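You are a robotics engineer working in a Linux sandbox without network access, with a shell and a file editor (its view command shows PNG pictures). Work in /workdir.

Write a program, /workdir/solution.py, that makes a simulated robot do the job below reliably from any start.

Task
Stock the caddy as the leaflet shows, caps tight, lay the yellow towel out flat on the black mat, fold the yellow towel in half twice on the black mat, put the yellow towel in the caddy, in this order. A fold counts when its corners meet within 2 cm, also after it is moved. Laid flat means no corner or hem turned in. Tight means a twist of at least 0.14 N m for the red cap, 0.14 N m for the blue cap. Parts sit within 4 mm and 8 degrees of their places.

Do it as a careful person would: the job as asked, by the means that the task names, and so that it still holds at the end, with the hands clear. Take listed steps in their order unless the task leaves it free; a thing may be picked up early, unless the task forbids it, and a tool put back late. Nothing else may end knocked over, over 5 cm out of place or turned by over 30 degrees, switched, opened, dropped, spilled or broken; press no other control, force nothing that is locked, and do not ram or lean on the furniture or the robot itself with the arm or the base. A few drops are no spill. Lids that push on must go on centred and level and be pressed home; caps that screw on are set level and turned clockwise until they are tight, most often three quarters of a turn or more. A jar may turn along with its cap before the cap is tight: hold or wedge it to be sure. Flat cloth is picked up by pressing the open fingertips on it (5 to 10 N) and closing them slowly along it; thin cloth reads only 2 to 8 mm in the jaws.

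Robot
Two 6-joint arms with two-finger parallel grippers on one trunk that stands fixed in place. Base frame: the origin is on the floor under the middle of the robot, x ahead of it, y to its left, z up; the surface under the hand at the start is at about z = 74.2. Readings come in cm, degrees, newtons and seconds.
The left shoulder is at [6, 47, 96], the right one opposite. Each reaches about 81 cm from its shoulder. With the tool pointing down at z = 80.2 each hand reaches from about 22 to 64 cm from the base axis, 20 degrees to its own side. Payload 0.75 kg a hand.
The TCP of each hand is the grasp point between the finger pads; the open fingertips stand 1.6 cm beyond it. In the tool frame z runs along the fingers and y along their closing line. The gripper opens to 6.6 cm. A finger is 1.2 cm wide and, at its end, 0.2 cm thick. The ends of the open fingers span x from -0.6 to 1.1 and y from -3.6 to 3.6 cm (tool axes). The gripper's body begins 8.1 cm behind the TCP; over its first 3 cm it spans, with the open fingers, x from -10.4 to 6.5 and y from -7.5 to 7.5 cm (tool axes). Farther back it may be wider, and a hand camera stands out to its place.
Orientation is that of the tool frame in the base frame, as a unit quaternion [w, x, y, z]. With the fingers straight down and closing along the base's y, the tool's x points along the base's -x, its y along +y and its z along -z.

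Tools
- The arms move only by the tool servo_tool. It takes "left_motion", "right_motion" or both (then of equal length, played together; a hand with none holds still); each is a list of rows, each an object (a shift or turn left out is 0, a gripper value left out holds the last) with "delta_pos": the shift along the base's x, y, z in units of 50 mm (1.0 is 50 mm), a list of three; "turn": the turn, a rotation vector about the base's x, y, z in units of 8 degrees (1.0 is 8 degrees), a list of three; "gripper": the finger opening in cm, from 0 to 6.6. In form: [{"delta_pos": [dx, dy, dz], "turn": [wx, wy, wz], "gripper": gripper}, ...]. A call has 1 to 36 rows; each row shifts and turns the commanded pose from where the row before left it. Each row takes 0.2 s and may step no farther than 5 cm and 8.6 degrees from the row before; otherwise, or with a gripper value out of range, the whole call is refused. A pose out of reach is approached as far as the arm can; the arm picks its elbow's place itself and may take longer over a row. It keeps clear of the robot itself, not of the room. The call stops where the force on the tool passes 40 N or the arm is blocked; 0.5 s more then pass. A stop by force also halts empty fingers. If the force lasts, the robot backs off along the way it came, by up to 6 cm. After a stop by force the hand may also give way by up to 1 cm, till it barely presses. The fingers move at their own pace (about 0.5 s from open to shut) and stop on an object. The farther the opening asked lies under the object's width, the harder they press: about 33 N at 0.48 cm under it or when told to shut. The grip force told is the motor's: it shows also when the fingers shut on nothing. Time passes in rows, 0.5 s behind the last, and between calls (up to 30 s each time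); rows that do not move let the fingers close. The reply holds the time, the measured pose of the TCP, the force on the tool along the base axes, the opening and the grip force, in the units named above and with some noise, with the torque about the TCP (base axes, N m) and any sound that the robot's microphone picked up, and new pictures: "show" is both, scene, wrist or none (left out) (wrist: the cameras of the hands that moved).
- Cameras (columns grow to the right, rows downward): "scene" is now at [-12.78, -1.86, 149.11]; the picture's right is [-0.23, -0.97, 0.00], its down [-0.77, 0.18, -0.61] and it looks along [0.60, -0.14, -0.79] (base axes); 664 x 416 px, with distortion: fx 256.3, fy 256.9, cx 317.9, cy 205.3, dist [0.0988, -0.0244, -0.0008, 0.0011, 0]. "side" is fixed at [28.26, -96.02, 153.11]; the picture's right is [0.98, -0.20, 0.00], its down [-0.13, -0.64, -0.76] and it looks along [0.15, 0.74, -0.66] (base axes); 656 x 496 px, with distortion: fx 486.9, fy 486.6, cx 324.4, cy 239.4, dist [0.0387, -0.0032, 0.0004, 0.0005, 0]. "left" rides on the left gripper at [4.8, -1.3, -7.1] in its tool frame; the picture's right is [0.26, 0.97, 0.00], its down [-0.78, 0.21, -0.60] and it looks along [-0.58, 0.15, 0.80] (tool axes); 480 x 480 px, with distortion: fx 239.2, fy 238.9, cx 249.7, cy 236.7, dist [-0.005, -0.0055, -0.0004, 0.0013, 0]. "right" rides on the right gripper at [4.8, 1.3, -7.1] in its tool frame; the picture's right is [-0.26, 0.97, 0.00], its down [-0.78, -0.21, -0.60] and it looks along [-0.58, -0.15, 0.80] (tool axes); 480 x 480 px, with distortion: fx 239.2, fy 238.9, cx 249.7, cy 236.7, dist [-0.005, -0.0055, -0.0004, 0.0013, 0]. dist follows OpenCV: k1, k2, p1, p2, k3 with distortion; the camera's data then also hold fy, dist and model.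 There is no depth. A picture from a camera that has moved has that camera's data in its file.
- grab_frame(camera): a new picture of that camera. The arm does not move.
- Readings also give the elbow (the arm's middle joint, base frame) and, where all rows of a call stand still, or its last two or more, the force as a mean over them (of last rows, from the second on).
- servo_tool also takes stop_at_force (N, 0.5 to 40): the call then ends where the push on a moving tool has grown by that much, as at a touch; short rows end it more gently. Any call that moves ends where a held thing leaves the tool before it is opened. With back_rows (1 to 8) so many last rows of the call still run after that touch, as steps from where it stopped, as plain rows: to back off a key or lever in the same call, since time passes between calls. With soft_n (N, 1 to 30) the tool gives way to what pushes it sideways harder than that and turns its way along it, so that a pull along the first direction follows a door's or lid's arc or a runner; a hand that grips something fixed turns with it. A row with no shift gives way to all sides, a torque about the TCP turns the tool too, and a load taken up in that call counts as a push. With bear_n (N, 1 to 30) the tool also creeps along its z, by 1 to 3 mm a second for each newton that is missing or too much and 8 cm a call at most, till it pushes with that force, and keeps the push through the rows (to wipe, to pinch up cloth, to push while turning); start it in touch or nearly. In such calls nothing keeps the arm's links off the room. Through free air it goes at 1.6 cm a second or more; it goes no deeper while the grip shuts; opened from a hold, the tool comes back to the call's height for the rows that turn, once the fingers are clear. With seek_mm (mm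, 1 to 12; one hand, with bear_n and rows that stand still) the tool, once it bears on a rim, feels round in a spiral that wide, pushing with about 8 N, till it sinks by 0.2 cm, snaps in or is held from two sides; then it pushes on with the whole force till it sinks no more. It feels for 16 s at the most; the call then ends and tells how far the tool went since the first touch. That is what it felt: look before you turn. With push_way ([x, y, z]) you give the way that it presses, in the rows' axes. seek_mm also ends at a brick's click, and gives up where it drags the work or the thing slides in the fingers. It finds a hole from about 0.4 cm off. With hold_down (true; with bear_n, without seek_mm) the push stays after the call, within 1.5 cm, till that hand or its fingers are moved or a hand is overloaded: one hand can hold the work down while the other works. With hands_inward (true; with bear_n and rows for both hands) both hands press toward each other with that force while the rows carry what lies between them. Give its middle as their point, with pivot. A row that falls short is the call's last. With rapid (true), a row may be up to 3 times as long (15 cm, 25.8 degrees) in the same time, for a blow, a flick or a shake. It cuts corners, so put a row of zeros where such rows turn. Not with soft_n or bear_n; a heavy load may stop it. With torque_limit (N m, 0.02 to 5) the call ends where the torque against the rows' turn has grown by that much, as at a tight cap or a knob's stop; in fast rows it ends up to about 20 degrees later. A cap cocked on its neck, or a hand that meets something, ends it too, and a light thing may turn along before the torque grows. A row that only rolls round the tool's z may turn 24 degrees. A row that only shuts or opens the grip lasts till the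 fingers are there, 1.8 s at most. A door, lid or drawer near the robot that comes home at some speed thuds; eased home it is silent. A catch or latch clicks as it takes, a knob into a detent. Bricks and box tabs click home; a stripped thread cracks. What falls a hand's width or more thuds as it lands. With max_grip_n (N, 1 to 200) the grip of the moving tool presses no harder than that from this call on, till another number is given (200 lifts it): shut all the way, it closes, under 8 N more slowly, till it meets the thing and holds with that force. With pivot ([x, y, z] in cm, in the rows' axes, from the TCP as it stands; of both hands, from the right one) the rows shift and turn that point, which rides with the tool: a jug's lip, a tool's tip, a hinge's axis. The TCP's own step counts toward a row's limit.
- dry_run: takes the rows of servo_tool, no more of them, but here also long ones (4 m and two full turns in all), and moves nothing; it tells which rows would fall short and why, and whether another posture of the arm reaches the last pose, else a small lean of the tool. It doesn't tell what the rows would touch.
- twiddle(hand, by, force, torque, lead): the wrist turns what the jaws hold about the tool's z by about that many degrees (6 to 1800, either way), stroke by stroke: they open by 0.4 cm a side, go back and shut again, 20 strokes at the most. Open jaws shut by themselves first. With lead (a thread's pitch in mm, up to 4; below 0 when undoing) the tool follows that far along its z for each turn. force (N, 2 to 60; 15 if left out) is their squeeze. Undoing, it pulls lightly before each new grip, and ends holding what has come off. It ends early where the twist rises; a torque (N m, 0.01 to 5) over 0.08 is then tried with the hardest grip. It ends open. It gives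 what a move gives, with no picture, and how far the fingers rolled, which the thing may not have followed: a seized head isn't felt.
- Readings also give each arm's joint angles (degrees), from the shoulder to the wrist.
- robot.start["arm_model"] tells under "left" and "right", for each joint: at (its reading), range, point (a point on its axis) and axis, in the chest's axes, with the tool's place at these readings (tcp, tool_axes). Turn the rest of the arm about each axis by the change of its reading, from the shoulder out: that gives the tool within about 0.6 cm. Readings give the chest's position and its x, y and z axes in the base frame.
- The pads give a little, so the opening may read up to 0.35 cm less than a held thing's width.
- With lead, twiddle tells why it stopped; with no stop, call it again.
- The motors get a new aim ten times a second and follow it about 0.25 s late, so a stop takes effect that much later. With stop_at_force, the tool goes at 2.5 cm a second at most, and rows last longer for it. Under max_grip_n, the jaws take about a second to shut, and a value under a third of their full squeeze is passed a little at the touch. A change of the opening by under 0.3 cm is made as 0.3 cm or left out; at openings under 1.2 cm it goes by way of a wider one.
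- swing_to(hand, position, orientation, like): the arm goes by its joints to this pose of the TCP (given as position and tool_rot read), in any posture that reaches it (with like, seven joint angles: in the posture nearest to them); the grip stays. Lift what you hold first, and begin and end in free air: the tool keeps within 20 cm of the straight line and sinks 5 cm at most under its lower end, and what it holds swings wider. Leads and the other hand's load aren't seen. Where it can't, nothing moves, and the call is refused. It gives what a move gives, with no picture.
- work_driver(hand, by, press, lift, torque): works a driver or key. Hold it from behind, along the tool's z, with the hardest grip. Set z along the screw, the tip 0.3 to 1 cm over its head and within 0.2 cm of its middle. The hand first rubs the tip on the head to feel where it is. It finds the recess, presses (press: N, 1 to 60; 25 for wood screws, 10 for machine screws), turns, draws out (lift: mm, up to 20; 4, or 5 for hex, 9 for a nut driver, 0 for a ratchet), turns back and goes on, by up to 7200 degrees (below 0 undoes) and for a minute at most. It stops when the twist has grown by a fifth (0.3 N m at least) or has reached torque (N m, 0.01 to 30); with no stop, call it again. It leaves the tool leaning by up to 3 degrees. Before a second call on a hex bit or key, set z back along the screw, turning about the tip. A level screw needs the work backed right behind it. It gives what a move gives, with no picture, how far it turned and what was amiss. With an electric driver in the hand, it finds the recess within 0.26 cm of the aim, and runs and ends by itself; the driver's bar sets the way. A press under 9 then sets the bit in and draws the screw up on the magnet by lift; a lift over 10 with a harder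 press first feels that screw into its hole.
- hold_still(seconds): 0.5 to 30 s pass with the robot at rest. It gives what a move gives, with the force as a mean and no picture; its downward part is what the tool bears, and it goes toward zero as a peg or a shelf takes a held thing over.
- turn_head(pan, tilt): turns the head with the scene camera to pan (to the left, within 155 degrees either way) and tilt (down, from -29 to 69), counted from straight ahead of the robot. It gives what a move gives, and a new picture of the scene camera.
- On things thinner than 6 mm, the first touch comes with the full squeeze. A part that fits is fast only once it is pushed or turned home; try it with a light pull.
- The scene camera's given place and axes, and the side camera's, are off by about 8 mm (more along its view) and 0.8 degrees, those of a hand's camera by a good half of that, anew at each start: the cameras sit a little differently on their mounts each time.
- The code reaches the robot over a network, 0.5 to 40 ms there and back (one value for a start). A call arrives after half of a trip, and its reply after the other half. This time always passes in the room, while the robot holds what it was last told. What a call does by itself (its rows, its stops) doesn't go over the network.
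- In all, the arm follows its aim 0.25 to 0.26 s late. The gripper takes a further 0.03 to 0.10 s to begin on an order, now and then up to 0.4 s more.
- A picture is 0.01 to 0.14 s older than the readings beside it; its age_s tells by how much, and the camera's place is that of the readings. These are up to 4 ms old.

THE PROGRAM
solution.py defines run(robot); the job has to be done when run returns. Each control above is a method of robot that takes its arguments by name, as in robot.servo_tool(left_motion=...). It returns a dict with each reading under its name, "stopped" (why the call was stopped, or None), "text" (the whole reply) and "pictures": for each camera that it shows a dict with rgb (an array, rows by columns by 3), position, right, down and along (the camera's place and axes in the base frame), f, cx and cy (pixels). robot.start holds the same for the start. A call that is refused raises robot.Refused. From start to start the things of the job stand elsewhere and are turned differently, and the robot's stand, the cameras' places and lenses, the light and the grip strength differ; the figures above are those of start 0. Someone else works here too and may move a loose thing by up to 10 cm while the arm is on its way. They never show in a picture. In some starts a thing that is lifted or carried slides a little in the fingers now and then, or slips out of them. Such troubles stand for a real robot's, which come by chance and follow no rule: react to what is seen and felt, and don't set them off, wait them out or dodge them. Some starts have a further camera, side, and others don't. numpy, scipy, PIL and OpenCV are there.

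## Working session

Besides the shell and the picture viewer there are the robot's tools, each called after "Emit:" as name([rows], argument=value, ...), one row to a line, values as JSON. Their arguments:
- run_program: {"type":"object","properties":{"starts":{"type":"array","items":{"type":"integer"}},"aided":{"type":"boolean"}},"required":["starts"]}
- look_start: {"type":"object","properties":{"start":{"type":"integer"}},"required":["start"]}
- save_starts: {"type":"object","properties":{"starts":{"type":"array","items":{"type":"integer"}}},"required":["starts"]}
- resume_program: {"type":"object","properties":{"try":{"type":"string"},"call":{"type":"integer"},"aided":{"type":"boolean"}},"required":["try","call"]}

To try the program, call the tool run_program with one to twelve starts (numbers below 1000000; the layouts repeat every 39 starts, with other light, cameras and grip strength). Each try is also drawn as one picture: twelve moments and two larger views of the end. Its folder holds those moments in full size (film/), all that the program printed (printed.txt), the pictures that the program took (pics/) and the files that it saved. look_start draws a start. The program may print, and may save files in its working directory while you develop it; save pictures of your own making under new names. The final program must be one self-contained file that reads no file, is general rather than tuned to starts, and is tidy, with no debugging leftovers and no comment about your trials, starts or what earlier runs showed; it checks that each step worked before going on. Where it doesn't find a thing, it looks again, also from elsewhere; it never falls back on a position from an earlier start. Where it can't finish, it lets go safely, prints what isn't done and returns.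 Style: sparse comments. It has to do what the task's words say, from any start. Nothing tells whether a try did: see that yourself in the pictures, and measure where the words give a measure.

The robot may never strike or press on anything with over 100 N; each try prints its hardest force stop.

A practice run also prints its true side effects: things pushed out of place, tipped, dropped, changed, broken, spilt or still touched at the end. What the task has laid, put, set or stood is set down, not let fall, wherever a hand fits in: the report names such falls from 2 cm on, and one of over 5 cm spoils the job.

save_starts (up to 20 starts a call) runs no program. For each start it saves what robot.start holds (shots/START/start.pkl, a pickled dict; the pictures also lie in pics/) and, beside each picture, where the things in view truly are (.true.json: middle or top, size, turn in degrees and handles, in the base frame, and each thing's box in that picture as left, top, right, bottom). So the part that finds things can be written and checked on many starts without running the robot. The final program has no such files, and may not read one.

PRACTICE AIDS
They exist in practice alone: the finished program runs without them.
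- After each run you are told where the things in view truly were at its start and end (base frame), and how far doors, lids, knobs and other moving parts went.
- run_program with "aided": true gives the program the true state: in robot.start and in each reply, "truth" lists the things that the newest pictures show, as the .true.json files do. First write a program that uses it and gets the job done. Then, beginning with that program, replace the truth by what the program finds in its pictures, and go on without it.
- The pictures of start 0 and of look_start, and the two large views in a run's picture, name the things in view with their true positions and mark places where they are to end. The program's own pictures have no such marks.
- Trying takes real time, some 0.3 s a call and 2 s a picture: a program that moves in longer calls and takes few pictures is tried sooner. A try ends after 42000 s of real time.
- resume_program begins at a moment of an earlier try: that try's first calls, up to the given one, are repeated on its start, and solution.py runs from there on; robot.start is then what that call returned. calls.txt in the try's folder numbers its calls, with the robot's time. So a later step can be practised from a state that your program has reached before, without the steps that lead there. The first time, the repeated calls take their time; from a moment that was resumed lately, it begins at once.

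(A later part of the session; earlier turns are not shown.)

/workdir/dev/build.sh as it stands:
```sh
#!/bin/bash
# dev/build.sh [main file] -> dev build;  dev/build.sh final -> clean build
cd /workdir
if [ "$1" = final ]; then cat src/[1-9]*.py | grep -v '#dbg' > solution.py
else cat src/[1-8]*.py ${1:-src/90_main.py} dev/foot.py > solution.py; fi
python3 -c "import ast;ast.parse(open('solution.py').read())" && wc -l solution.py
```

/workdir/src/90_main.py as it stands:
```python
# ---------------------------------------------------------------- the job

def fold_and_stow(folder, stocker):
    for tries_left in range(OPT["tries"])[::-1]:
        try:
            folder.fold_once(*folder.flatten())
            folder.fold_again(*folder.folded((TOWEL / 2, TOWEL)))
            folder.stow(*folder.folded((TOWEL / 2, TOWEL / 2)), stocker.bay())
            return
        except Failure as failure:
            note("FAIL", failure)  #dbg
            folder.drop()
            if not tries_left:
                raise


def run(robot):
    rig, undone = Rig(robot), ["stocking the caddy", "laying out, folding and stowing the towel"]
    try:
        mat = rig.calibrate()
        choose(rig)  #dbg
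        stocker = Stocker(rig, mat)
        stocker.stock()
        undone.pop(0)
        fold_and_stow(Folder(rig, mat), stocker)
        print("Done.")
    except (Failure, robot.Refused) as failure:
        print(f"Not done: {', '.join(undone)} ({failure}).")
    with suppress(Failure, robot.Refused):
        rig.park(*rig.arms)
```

```bash
cd /workdir && sed -n 283,315p src/50_cloth.py; cat src/40_parts.py
```

```text
            self.rig.travel({arm: arm.facing(spot, 4, self.held[arm][1], TIP) for arm, spot in spots.items()}, 84)
            self.held = {arm: (spot, self.held[arm][1]) for arm, spot in spots.items()}
            self.release(*self.held)
        self.rig.jaws(self.rig.arms, 3.0)

    def trail(self, arm, hold):
        """Hangs the towel from one hand and draws it out across the table, so that a corner trails."""
        (point, turn), x = self.held[arm], self.near + 14
        start, yaw = vec(x, -14 * arm.side, CLOTH + 47), arm.outward(point) + turn - hold.way - 90 * arm.side
        self.lead({arm: [(0.75 * at_height(point, CLOTH + 26) + 0.25 * at_height(start, CLOTH + 26), None),
                         (start, yaw), (start, None)]}, 4.5)
        snap(self.rig, None, "hang")  #dbg
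        self.lead({arm: [(vec(x, 8 * arm.side, CLOTH + 32), yaw), (vec(x, 31 * arm.side, CLOTH + 11), yaw)]})
        shape = self.glance()
        tail = shape.tip(90 * arm.side)
        note("kite", norm(fingertips(arm) - tail), tail, *shape.around(tail))  #dbg
        if norm(fingertips(arm) - tail) > 1.5 * TOWEL:
            raise Failure("the towel is not in the fingers")
        return shape, tail

    def beside(self, arm, shape, tail):
        """A hold on one of the edges that meet at the tail."""
        count, options = len(shape.rim), []
        for step in (1, -1):
            rim = shape.rim[(np.linalg.norm(shape.rim - tail, axis=1).argmin() + step * np.arange(count)) % count]
            rim = rim[:(np.linalg.norm(rim - tail, axis=1) > 9.5).argmax() + 1]
            bend = abs(np.cross(unit(rim[-1] - rim[0]), rim - rim[0])[:, 2]).max()
            hold = Tuck(rim[-1], shape.around(rim[-1])[0], "edge", 1.3, 4.4)
            options.append((hold.standing(arm)[1] + 25 * bend - 2 * rim[-1][0], step, hold))
            note("beside", rim[-1], bend, options[-1][0])  #dbg
        return min(options)[2]

    def hang(self, start, way, length, body, square=True):
# ---------------------------------------------------------------- bottles and caps

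GRIP = {"bottle": vec(0.15, 0, 0), "cap": vec(0.0, 0, 0)}
GRIP_HEIGHT = {"bottle": 6.0, "cap": 1.9}
CARRY_HEIGHT = 93.0
TIGHT = 0.22


class Stocker:
    def __init__(self, rig, mat):
        self.rig, self.mat = rig, mat
        self.parts = [Part(colour, kind) for kind in ("bottle", "cap") for colour in COLOURS]
        self.wells = rig.search(spot_wells, "caddy")
        self.mouths, self.cloth, self.load = {}, np.zeros((0, 2)), None

    def survey(self):
        self.rig.park(*self.rig.arms)
        view = self.rig.overview()
        for part in self.parts:
            if not part.done:
                part.place = part.spot(view)
                note("survey", part.name, part.place is None or part.place - foot_of(part), part.score)  #dbg
        self.cloth = WORKTOP.xy[WORKTOP.lay(view, view.share["yellow"], TABLE + 1) > 0.5]

    def clearance(self, point, part):
        gaps = [span(point, other.place) - other.radius for other in self.parts
                if other is not part and other.place is not None]
        return min(gaps + [np.linalg.norm(self.cloth - point[:2], axis=1).min(initial=20) + 1])

    def grasp_axes(self, arm, part):
        options = []
        for turn in range(-90, 91, 15):
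            pose = arm.facing(part.place + GRIP_HEIGHT[part.kind] * UP, 0, turn)
            room = min(self.clearance(pose.at(vec(0, y, 0)), part) for y in (-4.5, 4.5))
            options.append((abs(turn) * (0.01 + abs(pose.R[2, 1])) - min(room, 2.5), pose.R))
        return min(options, key=lambda option: option[0])[1]

    def find_in_hand(self, arm, part, held):
        """The part's pose in the tool frame, and the picture, with the hand and the part hidden."""
        if not part.fills(arm):
            raise Failure(f"the {part.name} is not in the fingers")
        view, spread = self.rig.look(arm, hide_fingers=False), (0.4, 0.15, 0.4, 1, 4)
        guess = arm.pose.carry(held)
        foot, quality = fit_part(view, part, guess, spread, 0.15)
        q0 = quality  #dbg
        if quality < 0.8:
            pivot = GRIP_HEIGHT[part.kind] * UP
            for drop, tilt in ((0, 0), (0.6, 0), (1.2, 0), (0.3, 12), (0.3, -12)):
                slid = guess.carry(placing(pivot, pivot - drop * UP, rot(0, tilt, 0)))
                other, better = fit_part(view, part, slid, spread, 0.5)
                if better > quality + 0.1:
                    foot, quality = other, better
        note("hand", arm.name, part.name, arm.width, arm.pose.relative(foot).p, rotvec(foot.R.T @ upright(foot.p, bearing(foot.R[:, 0])).R)[:2], q0, quality, "err", foot.p - foot_of(part))  #dbg
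        view.hide_fingers(arm.pose, arm.width)
        view.hide(foot.at(np.vstack([circle(part.radius, z) for z in (0, min(part.height, SHOULDER_HEIGHT))])), 3)
        self.load = arm, part, arm.pose.relative(foot)
        return self.load[2], view

    def pick(self, arm, part):
        rig = self.rig
        for _ in range(4):
            R, expected = self.grasp_axes(arm, part), part.place
            above = placing(vec(-2.5, 0, 0), expected + (part.height + 6) * UP, R)
            rig.travel({arm: above if arm.reaches(above) else arm.facing(above.p)}, CARRY_HEIGHT, grip=WIDE_OPEN)
            view = rig.look(arm)
            part.place = part.spot(view, Chart(expected - 13, expected + 13, 0.25))
            if part.place is None:
                raise Failure(f"the {part.name} is not where it was")
            foot, quality = fit_part(view, part, upright(part.place))
            note("above", arm.name, part.name, "coarse", part.place - foot.p, part.score, "err", foot.p - foot_of(part), quality)  #dbg
            if span(foot.p, expected) > 2.5:
                continue
            rig.descend({arm: placing(GRIP[part.kind], foot.p, R)}, part.height + 2.8)
            foot, quality = fit_part(rig.look(arm), part, upright(foot.p, bearing(R[:, 0])), reach=0.5)
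            note("hover", foot.p - foot_of(part), quality)  #dbg
            if quality > 0.55:
                break
        else:
            raise Failure(f"the {part.name} won't stay put")
        grasp = placing(GRIP[part.kind], foot.p + GRIP_HEIGHT[part.kind] * UP, R)
        rig.descend({arm: grasp}, 1.0, 0.0)
        note("grasp", arm.pose.to(grasp))  #dbg
        rig.settle({arm: grasp}, 0.2)
        rig.jaws([arm], 0, max_grip_n=25)
        held = arm.pose.relative(foot)
        held = Pose(held.p * vec(1, 0, 1), held.R)
        rig.move({arm: [grasp.raised(3)]}, step=1.5)
        return self.find_in_hand(arm, part, held)[0]

    def holding(self, arm, held, foot, yaw):
        """The hand's pose that stands the held part upright with its foot at `foot`."""
        R = Rotation.align_vectors([UP], [arm.pose.R @ held.R[:, 2]])[0].as_matrix() @ arm.pose.R
        return placing(held.p, foot, rot(0, 0, yaw - bearing(R[:, 1]) + 90) @ R)

    def let_go(self, arm, part, rise):
        self.load = None
        self.rig.jaws([arm], 2 * part.radius + 0.6, WIDE_OPEN)
        self.rig.move({arm: [arm.pose.raised(rise)]}, step=2.5)

    def put_down(self, arm, part, held):
        """Stands the held part on a free spot that both hands reach."""
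        rig = self.rig
        spots = [vec(x, y, TABLE) for x in range(27, 40) for y in range(-12, 7)]

        def cost(spot):
            margins = vec(*MAT_SIZE) / 2 - abs(self.mat.local(spot)[:2])
            return (max(span(spot, one.shoulder) for one in rig.arms) + 5 * max(7.5 - self.clearance(spot, part), 0)
                    + 50 * (abs(margins[1]) < 3.2 or margins[0] < 4.5))

        spot = min(spots, key=cost)
        if abs(self.mat.local(spot)[1]) < MAT_SIZE[1] / 2:
            spot = at_height(spot, MAT_TOP)
        rig.travel({arm: self.holding(arm, held, spot + 3 * UP, arm.outward(spot))}, CARRY_HEIGHT)
        held = self.find_in_hand(arm, part, held)[0]
        rig.descend({arm: self.holding(arm, held, spot, arm.outward(spot))}, 1.0, -0.1)
        part.place = at_height(arm.pose.carry(held).p, TABLE)
        note("put", arm.pose.carry(held).p - spot)  #dbg
        self.let_go(arm, part, part.height)
        rig.park(arm)

    def fetch(self, part):
        left, right = self.rig.arms
        if part.place is None:
            part.place = self.rig.search(part.spot, part.name)
        if not right.reaches(Pose(part.place + 9 * UP, tool(right.outward(part.place)))):
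            self.put_down(left, part, self.pick(left, part))
        return self.pick(right, part)

    def seat_bottle(self, part, held):
        rig, arm, well = self.rig, self.rig.right, self.wells[part.colour]
        yaw = arm.outward(well)
        rig.travel({arm: self.holding(arm, held, well + 6 * UP, yaw)}, CARRY_HEIGHT)
        held, view = self.find_in_hand(arm, part, held)
        well, quality = fit_well(view, part.colour, well, (20, 12, 7, 4, 2.5))
        note("well", well - well_of(part), quality)  #dbg
        if quality < 0.5:
            raise Failure("the caddy is not where it was")
        rig.descend({arm: self.holding(arm, held, well, yaw)}, 3.8, 2.2)
        held, view = self.find_in_hand(arm, part, held)
        well, quality = fit_well(view, part.colour, well, (6, 4, 2.5))
        note("well", well - well_of(part), quality, "off", arm.pose.carry(held).p - well, "true", foot_of(part) - well_of(part))  #dbg
        goal = {arm: self.holding(arm, held, well, yaw)}
        rig.descend(goal, 1.1, 0.3, -0.6)
        note("down", arm.pose.carry(held).p - well)  #dbg
        for seek in (4, 7):
            if well[2] - arm.pose.carry(held).p[2] < 0.35:
                rig.press([arm], 8, 12, seek_mm=seek)
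                note("seek", seek, arm.pose.carry(held).p - well)  #dbg
        if well[2] - arm.pose.carry(held).p[2] < 0.35:
            raise Failure(f"the {part.name} doesn't enter its well")
        rig.command({arm: [arm.aim.raised(CADDY_FLOOR - 0.3 - arm.pose.carry(held).p[2])]}, step=0.8)
        foot = arm.pose.carry(self.find_in_hand(arm, part, held)[0]).p
        note("home", foot - well, LOG[-2]["reply"]["right_ft_force"])  #dbg
        if well[2] - foot[2] < 2.4:
            raise Failure(f"the {part.name} doesn't go down its well")
        self.let_go(arm, part, 7)
        foot, quality = fit_part(rig.look(arm), part, upright(foot))
        note("seated", foot.p - well, quality, "true", foot_of(part) - well_of(part), truth(part.colour + " sample bottle", "tilt"))  #dbg
        if quality < 0.4 or span(foot.p, well) > 0.8:
            raise Failure(f"the {part.name} doesn't stand in its well")
        self.wells[part.colour], self.mouths[part.colour] = well, foot.at(BOTTLE_HEIGHT * UP)

    def screw_cap(self, part, held):
        rig, arm, mouth = self.rig, self.rig.right, self.mouths[part.colour]
        bottle, yaw = Part(part.colour, "bottle"), arm.outward(mouth)
        rig.travel({arm: self.holding(arm, held, mouth + 8 * UP + 2.2 * heading(yaw), yaw)}, CARRY_HEIGHT)
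        held, view = self.find_in_hand(arm, part, held)
        foot, quality = fit_part(view, bottle, upright(mouth - BOTTLE_HEIGHT * UP))
        note("mouth", foot.at(BOTTLE_HEIGHT * UP) - mouth, quality)  #dbg
        mouth = foot.at(BOTTLE_HEIGHT * UP)
        goal = {arm: self.holding(arm, held, mouth, yaw)}
        for rise in (2.6, 1.4, 0.4, -0.6):
            rig.descend(goal, rise)
            note("down", rise, arm.pose.carry(held).p - mouth)  #dbg
        rig.press([arm], 6, 4)
        held = self.find_in_hand(arm, part, held)[0]
        note("on", arm.pose.carry(held).p - mouth, "true", foot_of(part) - foot_of(bottle), yaws(part))  #dbg
        if arm.pose.carry(held).p[2] > mouth[2] - 0.15:
            rig.press([arm], 6, 12, seek_mm=3)
            note("seek", arm.pose.carry(held).p - mouth)  #dbg
        if span(arm.pose.carry(held).p, mouth) > 0.7:
            raise Failure(f"the {part.name} doesn't sit on its bottle")
        self.load, part.done = None, True
        foot = self.tighten(arm, part, held)
        self.let_go(arm, part, 7)
        view = rig.look(arm)
        foot, quality = fit_part(view, part, upright(foot), (0.3, 0.3, 0.3, 3, 3), 0.5)
        well = fit_well(view, part.colour, self.wells[part.colour])[0]
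        note("capped", foot.p - well, foot.R[:2, 2], quality, "true", foot_of(part) - foot_of(bottle), foot_of(bottle) - well_of(part), yaws(part))  #dbg
        if quality < 0.4 or span(foot.p, well) > 1.0:
            raise Failure(f"the {part.name} doesn't sit on its bottle")

    def twist(self, arm, held, angle, force):
        """Turns the held cap clockwise about its axis while bearing on it; gives the torque, or None after a stop."""
        cap, lag = arm.pose.carry(held), arm.joints(arm.aim) - arm.joints(arm.pose)
        path = [arm.forward(arm.joints(Pose(cap.p, cap.R @ rot(0, 0, -turn)).carry(cap.relative(arm.pose))) + lag)
                for turn in [0, *np.linspace(0, angle, math.ceil(angle / 8) + 1)]]
        reply = self.rig.command({arm: path}, bear_n=force, push_way=DOWN, hold_down=True)
        note("twist", angle, force, reply[arm.name + "_torque"][2], vec(*reply[arm.name + "_torque"][:2]), *np.round(reply[arm.name + "_ft_force"]).astype(int), arm.width, (reply["stopped"] or "")[:50])  #dbg
        return None if reply["stopped"] else reply[arm.name + "_torque"][2]

    def regrip(self, arm, part, held):
        rig, guess, back = self.rig, arm.pose.carry(held).p, 160 + arm.joints(arm.aim)[5]
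        rig.jaws([arm], 6.0)
        rig.command({arm: [Pose(arm.aim.p + UP, arm.aim.R @ rot(0, 0, -back * k)) for k in (0.5, 1, 1)]}, rapid=True)
        yaw = bearing(arm.pose.R[:, 1]) - 90
        foot, quality = fit_part(rig.look(arm, False), part, upright(guess, yaw), (0.3, 0.3, 0.3, 1, 1), 0.5)
        foot = foot.p if quality > 0.5 else guess
        goal = {arm: Pose(foot + CAP_HEIGHT * UP, tool(yaw))}
        rig.descend(goal, 0.0)
        rig.settle(goal, 0.15)
        rig.jaws([arm], 0)
        note("regrip", foot - guess, quality, foot[2] - self.wells[part.colour][2], arm.pose.local(foot), "true", foot_of(part) - foot_of(Part(part.colour, "bottle")), yaws(part))  #dbg
        if not part.fills(arm):
            raise Failure(f"the {part.name} is not in the fingers")
        return Pose(vec(0, 0, CAP_HEIGHT), tool(0))

    def tighten(self, arm, part, held):
        """Bearing down wedges the bottle in its well, so that it takes the twist."""
        self.rig.jaws([arm], 0, max_grip_n=200)
        self.twist(arm, held, 150, 6)
        force, firm = 15, 0
        for _ in range(6):
            held, torque = self.regrip(arm, part, held), 0
            while torque is not None and arm.joints(arm.read)[5] < 115:
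                torque = self.twist(arm, held, 32 if firm else 48, force)
                firm += torque is not None and torque > TIGHT
                if firm == 2:
                    return arm.pose.carry(held).p
                if torque and TIGHT / 2 < torque <= TIGHT:
                    force = min(force + 3, 27)
        raise Failure(f"the {part.name} doesn't get tight")

    def recover(self):
        if self.load and self.load[1].fills(self.load[0]):
            self.put_down(*self.load)
        self.load = None
        self.rig.jaws(self.rig.arms, WIDE_OPEN)
        self.survey()
        self.follow(spot_wells(self.rig.overview()))

    def follow(self, wells):
        """Takes over the places of the wells, if the caddy has been moved."""
        if wells and max(span(wells[colour], self.wells[colour]) for colour in COLOURS) > 3.5:
            self.wells = wells

    def bay(self):
        self.follow(spot_caps(self.rig.overview()))
        red, blue = (self.wells[colour] for colour in COLOURS)
        return upright(at_height((red + blue) / 2, CADDY_FLOOR), bearing(red - blue) - 90).carry(upright(vec(-RINGS_TO_BAY, 0, 0)))

    def stock(self):
        self.survey()
        for part in self.parts:
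            for tries_left in (3, 2, 1, 0):
                try:
                    (self.screw_cap if part.kind == "cap" else self.seat_bottle)(part, self.fetch(part))
                    break
                except Failure as failure:
                    note("FAIL", failure)  #dbg
                    self.recover()
                    if part.done or not tries_left:
                        raise
            part.place, part.done = self.wells[part.colour], True
            self.rig.park(self.rig.right)
```

```bash
cd /workdir && cat src/10_base.py; ls runs; cat dev/top.py
```

```text
"""Stocks the caddy, then lays out, folds and stows the towel. Centimetres, degrees, newtons."""
import math
from collections import namedtuple
from contextlib import suppress

import cv2
import numpy as np
from scipy.ndimage import map_coordinates
from scipy.optimize import least_squares
from scipy.spatial.transform import Rotation

TABLE, MAT_TOP, CADDY_TOP, CADDY_FLOOR = 74.0, 74.2, 77.65, 74.4
MAT_SIZE = (42.0, 44.0)
RING_INNER, RING_OUTER, RING_SPACING, RINGS_TO_BAY = 2.514, 3.175, 11.58, 14.47
BOTTLE_RADIUS, NECK_RADIUS, MOUTH_RADIUS = 2.4, 1.7, 1.45
BOTTLE_HEIGHT, SHOULDER_HEIGHT, LABEL_HEIGHT = 8.6, 6.3, 5.85
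CAP_RADIUS, CAP_HEIGHT = 2.1, 1.6
COLOURS = ("red", "blue")

UPPER_ARM, FOREARM, HAND, UPPER_ARM_BEND = 30.58, 30.0, 19.97, 11.25
FULL_REACH, WIDE_OPEN = 79.0, 6.6
JOINT_SLACK = np.array([0.15, 0.9, 0.6, 0.0, 0.3, 0.1])
UP = np.array([0.0, 0.0, 1.0])
DOWN = [0, 0, -1]
TIP = np.array([0.3, 0.0, 1.6])
# One finger's outline as its camera sees it: tool frame, y counted from the pad.
FINGER = np.array([[1.264, 1.41, -1.0], [0.827, 0.016, 1.6], [-0.211, 0.0, 1.6], [-1.109, 0.24, -1.0]])
# The gripper's body (tool frame), and the front edge (x, z) of the platform that it must stay clear of.
BODY = np.array([[x, y, -8.1] for x in (-10.4, 6.5) for y in (-7.5, 7.5)])
PLATFORM = (19.0, 82.0)


class Failure(Exception):
    """A step did not work."""


# ---------------------------------------------------------------- geometry

def vec(*values):
    return np.array(values, float)


def norm(v):
    return float(np.linalg.norm(v))


def unit(v):
    return np.asarray(v, float) / max(norm(v), 1e-9)


def at_height(point, z):
    return vec(point[0], point[1], z)


def span(a, b):
    return math.hypot(a[0] - b[0], a[1] - b[1])


def heading(angle):
    return vec(math.cos(math.radians(angle)), math.sin(math.radians(angle)), 0)


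def bearing(v):
    return math.degrees(math.atan2(v[1], v[0]))


def wrap(angle, period=360.0):
    return (angle + period / 2) % period - period / 2


def rot(x, y, z):
    return Rotation.from_rotvec([x, y, z], degrees=True).as_matrix()


def rotvec(matrix):
    return Rotation.from_matrix(matrix).as_rotvec(degrees=True)


def ramp(value, low, high):
    return np.clip((value - low) / (high - low), 0, 1)


def tool(yaw, lean=0.0):
    """Fingers down, their tips swung out by `lean` toward `yaw`; they close across that way."""
    return rot(0, 0, yaw) @ rot(0, -lean, 0) @ np.diag([-1.0, 1.0, -1.0])


def circle(radius, z=0.0, count=48):
    a = np.linspace(0, 2 * np.pi, count, endpoint=False)
    return np.column_stack([radius * np.cos(a), radius * np.sin(a), np.full(count, z)])


def line(a, b, count, margin=0.04):
    return np.asarray(a, float) + np.subtract(b, a) * np.linspace(margin, 1 - margin, count)[:, None]


class Pose(namedtuple("Pose", "p R")):
    def at(self, local):
        return self.p + np.asarray(local) @ self.R.T

    def local(self, point):
        return (np.asarray(point) - self.p) @ self.R

    def carry(self, other):
        return Pose(self.at(other.p), self.R @ other.R)

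    def relative(self, other):
        return Pose(self.local(other.p), self.R.T @ other.R)

    def shifted(self, shift):
        return Pose(self.p + shift, self.R)

    def raised(self, rise):
        return self.shifted(rise * UP)

    def nudged(self, change):
        return Pose(self.p + change[:3], rot(*change[3:]) @ self.R)

    def to(self, other):
        return np.r_[other.p - self.p, rotvec(other.R @ self.R.T)]


def placing(local, point, R):
    """The pose with axes R that brings its own point `local` to `point`."""
    return Pose(point - R @ local, R)


def upright(point, yaw=0.0):
    return Pose(np.asarray(point, float), rot(0, 0, yaw))


003_start0
004_start0
004_start5
004_start7
005_start0
005_start1
005_start10
005_start11
005_start19
005_start21
005_start23
005_start32
005_start33
005_start4
005_start6
005_start7
006_start0
006_start10
006_start19
006_start33
007_start10
007_start33
008_start10
008_start5
008_start7
009_start1
009_start10
009_start2
009_start3
009_start4
009_start5
009_start7
010_start0
010_start1
010_start10
010_start11
010_start2
010_start3
010_start4
010_start5
010_start6
010_start7
010_start8
010_start9
011_start10
012_start10
013_start10
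014_start10
015_start10
016_start10
017_start10
018_start10
019_start10
020_start10
021_start10
022_start10
023_start10
024_start10
025_start10
026_start10
027_start10
028_start10
029_start10
030_start10
031_start10
032_start10
033_start10
034_start10
035_start10
# usage: top.py run_start:n,n,n ... : top-down charts of scene pictures with true corners
exec(open('/workdir/dev/lib.py').read())
ims=[];CELL=float(os.environ.get('CELL',0.2))
for a in sys.argv[1:]:
    run,ns=a.split(':'); r=Replay(run)
    if not ns[0].isdigit(): ns=','.join(l.split()[0] for l in open(r.dir+'/notes.txt') if l.split()[1:2] and l.split()[1] in ['@'+t for t in ns.split(',')])
    for n in filter(None,ns.split(',')):
        v=r.view(int(n)); s=spot_towel(v); c=s.inside.mean(0) if s else r.mat.p[:2]; ch=Chart(c-24,c+24,CELL)
        im=np.dstack([ch.lay(v,v.rgb[...,k].astype(np.float32),CLOTH) for k in (2,1,0)]); im=np.ascontiguousarray(np.clip(im,0,255).astype(np.uint8)[::-1,::-1])
        H=im.shape[0]; px=lambda p:(int(H-1-(p[1]-ch.low[1])/CELL),int(H-1-(p[0]-ch.low[0])/CELL))
        t=TRUTH.get('yellow towel',{})
        for k,p in enumerate(t.get('own_corners',[])): cv2.circle(im,px(p),2,(0,0,255) if p[2]<75.2 else (255,0,0),-1)
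        cv2.putText(im,f"{run.split('start')[1]}:{n} {t.get('lies_open')}",(3,12),0,.42,(255,255,255),1); ims.append(im)
cols=int(os.environ.get('C',6)); ims=[cv2.resize(i,ims[0].shape[1::-1]) for i in ims]; ims+=[0*ims[0]]*(-len(ims)%cols)
cv2.imwrite('/workdir/v/a.png',np.vstack([np.hstack(ims[i:i+cols]) for i in range(0,len(ims),cols)]))
```

```bash
cd /workdir && dev/build.sh && cp solution.py dev/sol_036.py
```

```text
1573 solution.py
```

Emit:
run_program(starts=[4,6,12,13,14,15,16,17,18,19,20,21], aided=true)

```text
start 4: the program ran to its end; ended at 705 s after 538 calls; force stops 0; side effects: none; picture: runs/036_start4/film.png
truly, at the start (base frame, cm): red sample bottle middle [33.3, 25.0, 78.3], turned 37.0 degrees; blue sample bottle middle [41.6, 32.3, 78.3], turned -90.0 degrees; red cap middle [46.0, 18.0, 74.8], turned -131.0 degrees; blue cap middle [33.6, 36.6, 74.8], turned -18.0 degrees; yellow towel middle [57.4, 28.3, 76.0], its own corners [[51.9, 26.6, 74.1], [56.5, 15.9, 74.7], [59.7, 19.6, 74.9], [55.7, 43.0, 75.0]], 19% lying open; black mat top [44.5, -8.0, 74.2], turned -90.0 degrees; caddy top [38.0, -44.5, 74.4], turned -90.0 degrees
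truly, at the end (base frame, cm): red sample bottle middle [52.7, -38.7, 78.7], turned -77.0 degrees; blue sample bottle middle [52.6, -50.4, 78.7], turned 109.0 degrees; red cap middle [52.7, -38.7, 82.8], turned 92.0 degrees; blue cap middle [52.6, -50.4, 82.9], turned -52.0 degrees; yellow towel middle [37.0, -38.3, 76.5], its own corners [[44.2, -32.3, 75.5], [42.2, -31.0, 75.1], [43.0, -51.4, 74.5], [46.0, -52.0, 75.7]], 26% lying open; black mat top [44.5, -8.0, 74.2], turned -90.0 degrees; caddy top [38.1, -44.5, 74.4], turned -90.0 degrees; caddy middle [41.6, -44.5, 75.8], turned -90.0 degrees
Not done: laying out, folding and stowing the towel (the towel doesn't lie in the caddy).

start 6: the program ran to its end; ended at 267 s after 211 calls; force stops 1, the hardest at 40 N; side effects: none; picture: runs/036_start6/film.png
truly, at the start (base frame, cm): red sample bottle middle [29.8, 21.8, 78.3], turned 11.0 degrees; blue sample bottle middle [39.7, 29.8, 78.3], turned -56.0 degrees; red cap middle [31.0, 34.3, 74.8], turned -59.0 degrees; blue cap middle [40.0, 20.2, 74.8], turned -78.0 degrees; yellow towel middle [59.3, 28.3, 76.1], its own corners [[53.6, 28.9, 74.1], [55.2, 17.6, 74.1], [57.2, 19.9, 75.5], [63.5, 42.7, 74.1]], 19% lying open; black mat top [44.5, -8.0, 74.2], turned -90.0 degrees; caddy top [38.0, -44.5, 74.4], turned -90.0 degrees
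truly, at the end (base frame, cm): red sample bottle middle [53.9, -35.5, 78.7], turned -144.0 degrees; blue sample bottle middle [53.9, -47.2, 78.7], turned -172.0 degrees; red cap middle [53.9, -35.5, 83.0], turned -69.0 degrees; blue cap middle [53.9, -47.2, 83.0], turned -23.0 degrees; yellow towel middle [59.3, 28.3, 76.1], its own corners [[53.6, 28.9, 74.1], [55.2, 17.6, 74.1], [57.2, 19.9, 75.5], [63.5, 42.7, 74.1]], 19% lying open; black mat top [44.5, -8.0, 74.2], turned -90.0 degrees; caddy top [39.4, -41.3, 74.4], turned -90.0 degrees; caddy middle [42.9, -41.3, 75.8], turned -90.0 degrees
Not done: stocking the caddy, laying out, folding and stowing the towel (stopped in row 1 (right hand): the force on the tool passed its limit at 40 N (the readings are from after the stop); the commanded pose is now the measured one).

start 12: the program ran to its end; ended at 949 s after 724 calls; force stops 0; side effects: none; picture: runs/036_start12/film.png
truly, at the start (base frame, cm): red sample bottle middle [37.9, 13.8, 78.3], turned -33.0 degrees; blue sample bottle middle [36.9, 23.5, 78.3], turned -19.0 degrees; red cap middle [26.9, 14.1, 74.8], turned 46.0 degrees; blue cap middle [45.5, 8.1, 74.8], turned -168.0 degrees; yellow towel middle [59.1, 20.9, 76.0], its own corners [[52.9, 22.0, 74.1], [53.7, 11.3, 74.1], [56.6, 12.4, 75.0], [63.5, 33.5, 75.5]], 19% lying open; black mat top [44.5, -18.0, 74.2], turned -90.0 degrees; caddy top [38.0, -54.5, 74.4], turned -90.0 degrees; caddy middle [41.5, -54.5, 75.8], turned -90.0 degrees
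truly, at the end (base frame, cm): red sample bottle middle [52.7, -48.8, 78.7], turned -136.0 degrees; blue sample bottle middle [52.7, -60.4, 78.7], turned 156.0 degrees; red cap middle [52.7, -48.8, 82.7], turned -171.0 degrees; blue cap middle [52.7, -60.4, 82.8], turned 30.0 degrees; yellow towel middle [41.8, -15.8, 74.5], its own corners [[56.8, -33.1, 74.3], [58.1, -0.7, 74.5], [25.8, 0.5, 74.3], [27.5, -28.1, 74.3]], 95% lying open; black mat top [44.5, -18.0, 74.2], turned -90.0 degrees; caddy top [38.2, -54.5, 74.4], turned -90.0 degrees; caddy middle [41.7, -54.5, 75.8], turned -90.0 degrees
Not done: laying out, folding and stowing the towel (the towel doesn't come to lie flat).

start 13: the program ran to its end; ended at 122 s after 112 calls; force stops 0; side effects: none; picture: runs/036_start13/film.png
truly, at the start (base frame, cm): red sample bottle middle [40.9, 15.6, 78.3], turned 98.0 degrees; blue sample bottle middle [31.8, 30.6, 78.3], turned -61.0 degrees; red cap middle [24.1, 29.5, 74.8], turned 177.0 degrees; blue cap middle [43.3, 29.6, 74.8], turned 19.0 degrees; yellow towel middle [58.6, 28.8, 75.9], its own corners [[52.6, 25.1, 74.1], [59.9, 18.5, 74.1], [65.3, 20.0, 74.1], [57.6, 43.9, 74.1]], 28% lying open; black mat top [44.5, -13.0, 74.2], turned -90.0 degrees; caddy top [38.0, -49.5, 74.4], turned -90.0 degrees
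truly, at the end (base frame, cm): red sample bottle middle [28.5, -12.7, 76.6], turned 6.0 degrees; blue sample bottle middle [31.8, 30.6, 78.3], turned -61.0 degrees; red cap middle [24.1, 29.5, 74.8], turned 177.0 degrees; blue cap middle [43.3, 29.6, 74.8], turned 19.0 degrees; yellow towel middle [58.6, 28.8, 75.9], its own corners [[52.6, 25.1, 74.1], [59.9, 18.5, 74.1], [65.3, 20.0, 74.1], [57.6, 43.9, 74.1]], 28% lying open; black mat top [44.5, -13.0, 74.2], turned -90.0 degrees; caddy top [38.0, -49.5, 74.4], turned -90.0 degrees; caddy middle [41.5, -49.5, 75.8], turned -90.0 degrees
Not done: stocking the caddy, laying out, folding and stowing the towel (the red bottle won't stay put).

start 14: the program ran to its end; ended at 548 s after 431 calls; force stops 0; side effects: none; picture: runs/036_start14/film.png
truly, at the start (base frame, cm): red sample bottle middle [44.0, 35.6, 78.3], turned 144.0 degrees; blue sample bottle middle [36.8, 15.3, 78.3], turned 43.0 degrees; red cap middle [36.1, 39.0, 74.8], turned -126.0 degrees; blue cap middle [27.1, 20.3, 74.8], turned 170.0 degrees; yellow towel middle [58.7, 22.6, 76.0], its own corners [[52.9, 20.1, 74.1], [59.2, 10.7, 74.1], [63.2, 13.9, 74.1], [55.5, 37.1, 74.4]], 23% lying open; black mat top [44.5, -13.0, 74.2], turned -90.0 degrees; caddy top [38.0, -49.5, 74.4], turned -90.0 degrees
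truly, at the end (base frame, cm): red sample bottle middle [52.6, -43.8, 78.7], turned -53.0 degrees; blue sample bottle middle [52.6, -55.3, 78.7], turned -125.0 degrees; red cap middle [52.6, -43.8, 82.9], turned 148.0 degrees; blue cap middle [52.6, -55.3, 82.9], turned 113.0 degrees; yellow towel middle [38.0, -46.9, 76.2], its own corners [[45.6, -57.7, 76.6], [29.1, -48.5, 74.5], [44.0, -56.7, 75.5], [45.5, -56.3, 74.7]], 22% lying open; black mat top [44.5, -13.0, 74.2], turned -90.0 degrees; caddy top [38.1, -49.5, 74.4], turned -90.0 degrees; caddy middle [41.6, -49.5, 75.8], turned -90.0 degrees
Done.

start 15: the program ran to its end; ended at 812 s after 650 calls; force stops 1, the hardest at 41 N; side effects: none; picture: runs/036_start15/film.png
truly, at the start (base frame, cm): red sample bottle middle [41.3, 19.3, 78.3], turned -94.0 degrees; blue sample bottle middle [44.4, 28.8, 78.3], turned 90.0 degrees; red cap middle [37.2, 35.5, 74.8], turned 127.0 degrees; blue cap middle [34.2, 19.6, 74.8], turned 15.0 degrees; yellow towel middle [57.7, 31.8, 75.8], its own corners [[51.6, 29.2, 74.1], [58.7, 20.0, 74.1], [63.9, 25.1, 74.3], [55.6, 43.7, 74.2]], 22% lying open; black mat top [44.5, -8.0, 74.2], turned -90.0 degrees; caddy top [38.0, -44.5, 74.4], turned -90.0 degrees; caddy middle [41.5, -44.5, 75.8], turned -90.0 degrees
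truly, at the end (base frame, cm): red sample bottle middle [52.7, -38.7, 78.7], turned 128.0 degrees; blue sample bottle middle [52.7, -50.3, 78.7], turned -100.0 degrees; red cap middle [52.7, -38.7, 82.9], turned 39.0 degrees; blue cap middle [52.7, -50.3, 82.8], turned -137.0 degrees; yellow towel middle [41.4, -11.7, 74.5], its own corners [[25.9, -28.2, 75.1], [54.8, -25.7, 75.8], [55.2, 5.3, 75.5], [24.7, 2.4, 74.6]], 94% lying open; black mat top [44.5, -8.0, 74.2], turned -90.0 degrees; caddy top [38.1, -44.5, 74.4], turned -90.0 degrees; caddy middle [41.6, -44.5, 75.8], turned -90.0 degrees
Not done: laying out, folding and stowing the towel (the towel doesn't come to lie flat).

start 16: the program ran to its end; ended at 925 s after 694 calls; force stops 0; side effects: none; picture: runs/036_start16/film.png
truly, at the start (base frame, cm): red sample bottle middle [49.1, 8.6, 78.3], turned -49.0 degrees; blue sample bottle middle [45.7, 30.2, 78.3], turned -163.0 degrees; red cap middle [40.8, 14.6, 74.8], turned -170.0 degrees; blue cap middle [35.8, 29.4, 74.8], turned -141.0 degrees; yellow towel middle [58.6, 23.0, 76.0], its own corners [[53.1, 19.9, 74.1], [57.2, 10.5, 74.3], [62.2, 14.6, 75.6], [56.1, 37.7, 74.7]], 20% lying open; black mat top [49.5, -18.0, 74.2], turned -90.0 degrees; caddy top [43.0, -54.5, 74.4], turned -90.0 degrees
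truly, at the end (base frame, cm): red sample bottle middle [57.7, -48.7, 78.7], turned 123.0 degrees; blue sample bottle middle [57.6, -60.4, 78.7], turned 33.0 degrees; red cap middle [57.7, -48.7, 82.7], turned -149.0 degrees; blue cap middle [57.6, -60.4, 82.9], turned -164.0 degrees; yellow towel middle [45.3, -11.5, 74.4], its own corners [[58.9, 6.9, 74.1], [31.0, -1.4, 74.6], [31.0, -29.3, 74.8], [60.2, -23.6, 75.7]], 96% lying open; black mat top [49.5, -18.0, 74.2], turned -90.0 degrees; caddy top [43.2, -54.5, 74.4], turned -90.0 degrees; caddy middle [46.7, -54.5, 75.8], turned -90.0 degrees
Not done: laying out, folding and stowing the towel (the towel doesn't come to lie flat).

start 17: the program ran to its end; ended at 772 s after 595 calls; force stops 0; side effects: none; picture: runs/036_start17/film.png
truly, at the start (base frame, cm): red sample bottle middle [30.2, 9.3, 78.3], turned 2.0 degrees; blue sample bottle middle [40.9, 16.8, 78.3], turned -92.0 degrees; red cap middle [37.2, 26.4, 74.8], turned -17.0 degrees; blue cap middle [32.4, 16.3, 74.8], turned 122.0 degrees; yellow towel middle [54.1, 22.5, 75.9], its own corners [[48.2, 22.5, 74.1], [51.8, 11.1, 74.1], [54.2, 13.4, 75.0], [55.6, 37.7, 74.8]], 20% lying open; black mat top [44.5, -18.0, 74.2], turned -90.0 degrees; caddy top [38.0, -54.5, 74.4], turned -90.0 degrees
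truly, at the end (base frame, cm): red sample bottle middle [52.5, -48.8, 78.7], turned -144.0 degrees; blue sample bottle middle [52.6, -60.4, 78.7], turned 118.0 degrees; red cap middle [52.5, -48.8, 82.9], turned -87.0 degrees; blue cap middle [52.6, -60.4, 82.9], turned 15.0 degrees; yellow towel middle [26.6, 15.5, 75.3], its own corners [[22.4, 15.2, 75.6], [33.0, 14.5, 75.9], [14.7, 16.3, 69.1], [26.3, 15.0, 74.2]], 22% lying open; black mat top [44.5, -18.0, 74.2], turned -90.0 degrees; caddy top [38.1, -54.5, 74.4], turned -90.0 degrees; caddy middle [41.6, -54.5, 75.8], turned -90.0 degrees
Not done: laying out, folding and stowing the towel (stopped in row 1 (right hand): the held thing left the tool; the commanded pose is now the measured one).

start 18: the program ran to its end; ended at 688 s after 536 calls; force stops 0; side effects: none; picture: runs/036_start18/film.png
truly, at the start (base frame, cm): red sample bottle middle [28.5, 15.7, 78.3], turned 90.0 degrees; blue sample bottle middle [35.0, 8.6, 78.3], turned -168.0 degrees; red cap middle [40.3, 15.9, 74.8], turned -156.0 degrees; blue cap middle [35.6, 32.0, 74.8], turned -144.0 degrees; yellow towel middle [58.0, 17.0, 76.0], its own corners [[53.1, 13.6, 74.1], [60.0, 4.7, 74.1], [63.1, 9.4, 78.7], [53.3, 30.8, 74.1]], 21% lying open; black mat top [44.5, -18.0, 74.2], turned -90.0 degrees; caddy top [38.0, -54.5, 74.4], turned -90.0 degrees; caddy middle [41.5, -54.5, 75.8], turned -90.0 degrees
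truly, at the end (base frame, cm): red sample bottle middle [52.6, -48.7, 78.7], turned -34.0 degrees; blue sample bottle middle [52.6, -60.4, 78.7], turned 24.0 degrees; red cap middle [52.6, -48.7, 82.9], turned 110.0 degrees; blue cap middle [52.6, -60.4, 83.0], turned 178.0 degrees; yellow towel middle [38.7, -55.2, 76.2], its own corners [[43.8, -62.3, 76.0], [44.9, -61.0, 74.7], [45.7, -61.8, 76.3], [45.4, -59.9, 74.9]], 19% lying open; black mat top [44.5, -18.0, 74.2], turned -90.0 degrees; caddy top [38.1, -54.5, 74.4], turned -90.0 degrees; caddy middle [41.6, -54.5, 75.8], turned -90.0 degrees
Done.

start 19: the program ran to its end; ended at 785 s after 609 calls; force stops 0; side effects: none; picture: runs/036_start19/film.png
truly, at the start (base frame, cm): red sample bottle middle [40.4, 22.6, 78.3], turned -1.0 degrees; blue sample bottle middle [37.0, 34.1, 78.3], turned 146.0 degrees; red cap middle [24.9, 33.3, 74.8], turned 168.0 degrees; blue cap middle [30.3, 23.2, 74.8], turned -50.0 degrees; yellow towel middle [52.6, 34.2, 76.0], its own corners [[47.0, 33.3, 74.1], [49.7, 22.0, 74.1], [55.6, 25.4, 78.7], [53.3, 48.5, 74.1]], 21% lying open; black mat top [44.5, -8.0, 74.2], turned -90.0 degrees; caddy top [38.0, -44.5, 74.4], turned -90.0 degrees
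truly, at the end (base frame, cm): red sample bottle middle [54.2, -38.4, 78.7], turned -125.0 degrees; blue sample bottle middle [53.2, -50.0, 78.7], turned -29.0 degrees; red cap middle [54.2, -38.4, 82.9], turned 124.0 degrees; blue cap middle [53.2, -50.0, 83.0], turned -44.0 degrees; yellow towel middle [48.7, -0.3, 74.4], its own corners [[33.8, -17.4, 74.3], [34.3, 13.4, 74.3], [64.3, 16.6, 74.1], [64.2, -14.3, 75.2]], 97% lying open; black mat top [44.5, -8.0, 74.2], turned -90.0 degrees; caddy top [39.3, -43.0, 74.4], turned -95.0 degrees; caddy middle [42.8, -43.3, 75.8], turned -95.0 degrees
Not done: laying out, folding and stowing the towel (the towel doesn't come to lie flat).

start 20: the program ran to its end; ended at 575 s after 449 calls; force stops 0; side effects: none; picture: runs/036_start20/film.png
truly, at the start (base frame, cm): red sample bottle middle [27.9, 6.1, 78.3], turned 79.0 degrees; blue sample bottle middle [40.9, 20.6, 78.3], turned 6.0 degrees; red cap middle [41.6, 4.1, 74.8], turned -142.0 degrees; blue cap middle [40.2, 13.6, 74.8], turned 116.0 degrees; yellow towel middle [58.5, 14.8, 76.1], its own corners [[52.4, 14.6, 74.1], [54.2, 3.3, 74.1], [57.4, 5.9, 78.8], [61.2, 29.0, 74.1]], 21% lying open; black mat top [44.5, -23.0, 74.2], turned -90.0 degrees; caddy top [38.0, -59.5, 74.4], turned -90.0 degrees; caddy middle [41.5, -59.5, 75.8], turned -90.0 degrees
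truly, at the end (base frame, cm): red sample bottle middle [52.9, -53.7, 78.7], turned -60.0 degrees; blue sample bottle middle [52.6, -65.3, 78.7], turned -158.0 degrees; red cap middle [52.9, -53.7, 83.0], turned -133.0 degrees; blue cap middle [52.6, -65.3, 82.9], turned 89.0 degrees; yellow towel middle [37.1, -58.8, 75.7], its own corners [[45.4, -66.1, 74.5], [41.5, -63.6, 74.7], [43.3, -65.2, 74.5], [42.9, -66.4, 75.4]], 20% lying open; black mat top [44.5, -23.0, 74.2], turned -90.0 degrees; caddy top [38.3, -59.2, 74.4], turned -91.0 degrees; caddy middle [41.8, -59.3, 75.8], turned -91.0 degrees
Done.

start 21: the program ran to its end; ended at 201 s after 156 calls; force stops 0; side effects: none; picture: runs/036_start21/film.png
truly, at the start (base frame, cm): red sample bottle middle [33.8, 22.6, 78.3], turned 19.0 degrees; blue sample bottle middle [32.0, 39.9, 78.3], turned -73.0 degrees; red cap middle [26.0, 33.1, 74.8], turned 6.0 degrees; blue cap middle [44.0, 20.8, 74.8], turned -55.0 degrees; yellow towel middle [57.2, 34.0, 76.1], its own corners [[50.6, 33.2, 74.1], [52.0, 23.6, 74.1], [56.3, 24.8, 76.2], [59.0, 46.8, 74.1]], 19% lying open; black mat top [44.5, -8.0, 74.2], turned -90.0 degrees; caddy top [38.0, -44.5, 74.4], turned -90.0 degrees
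truly, at the end (base frame, cm): red sample bottle middle [53.8, -38.2, 78.7], turned -89.0 degrees; blue sample bottle middle [53.1, -49.8, 78.7], turned 167.0 degrees; red cap middle [53.8, -38.2, 83.0], turned 59.0 degrees; blue cap middle [44.0, 20.8, 74.8], turned -55.0 degrees; yellow towel middle [57.2, 34.0, 76.1], its own corners [[50.6, 33.2, 74.1], [52.0, 23.6, 74.1], [56.3, 24.8, 76.2], [59.0, 46.8, 74.1]], 19% lying open; black mat top [44.5, -8.0, 74.2], turned -90.0 degrees; caddy top [39.0, -43.2, 74.4], turned -93.0 degrees; caddy middle [42.5, -43.4, 75.8], turned -93.0 degrees
Not done: stocking the caddy, laying out, folding and stowing the towel (the red cap doesn't sit on its bottle).
```

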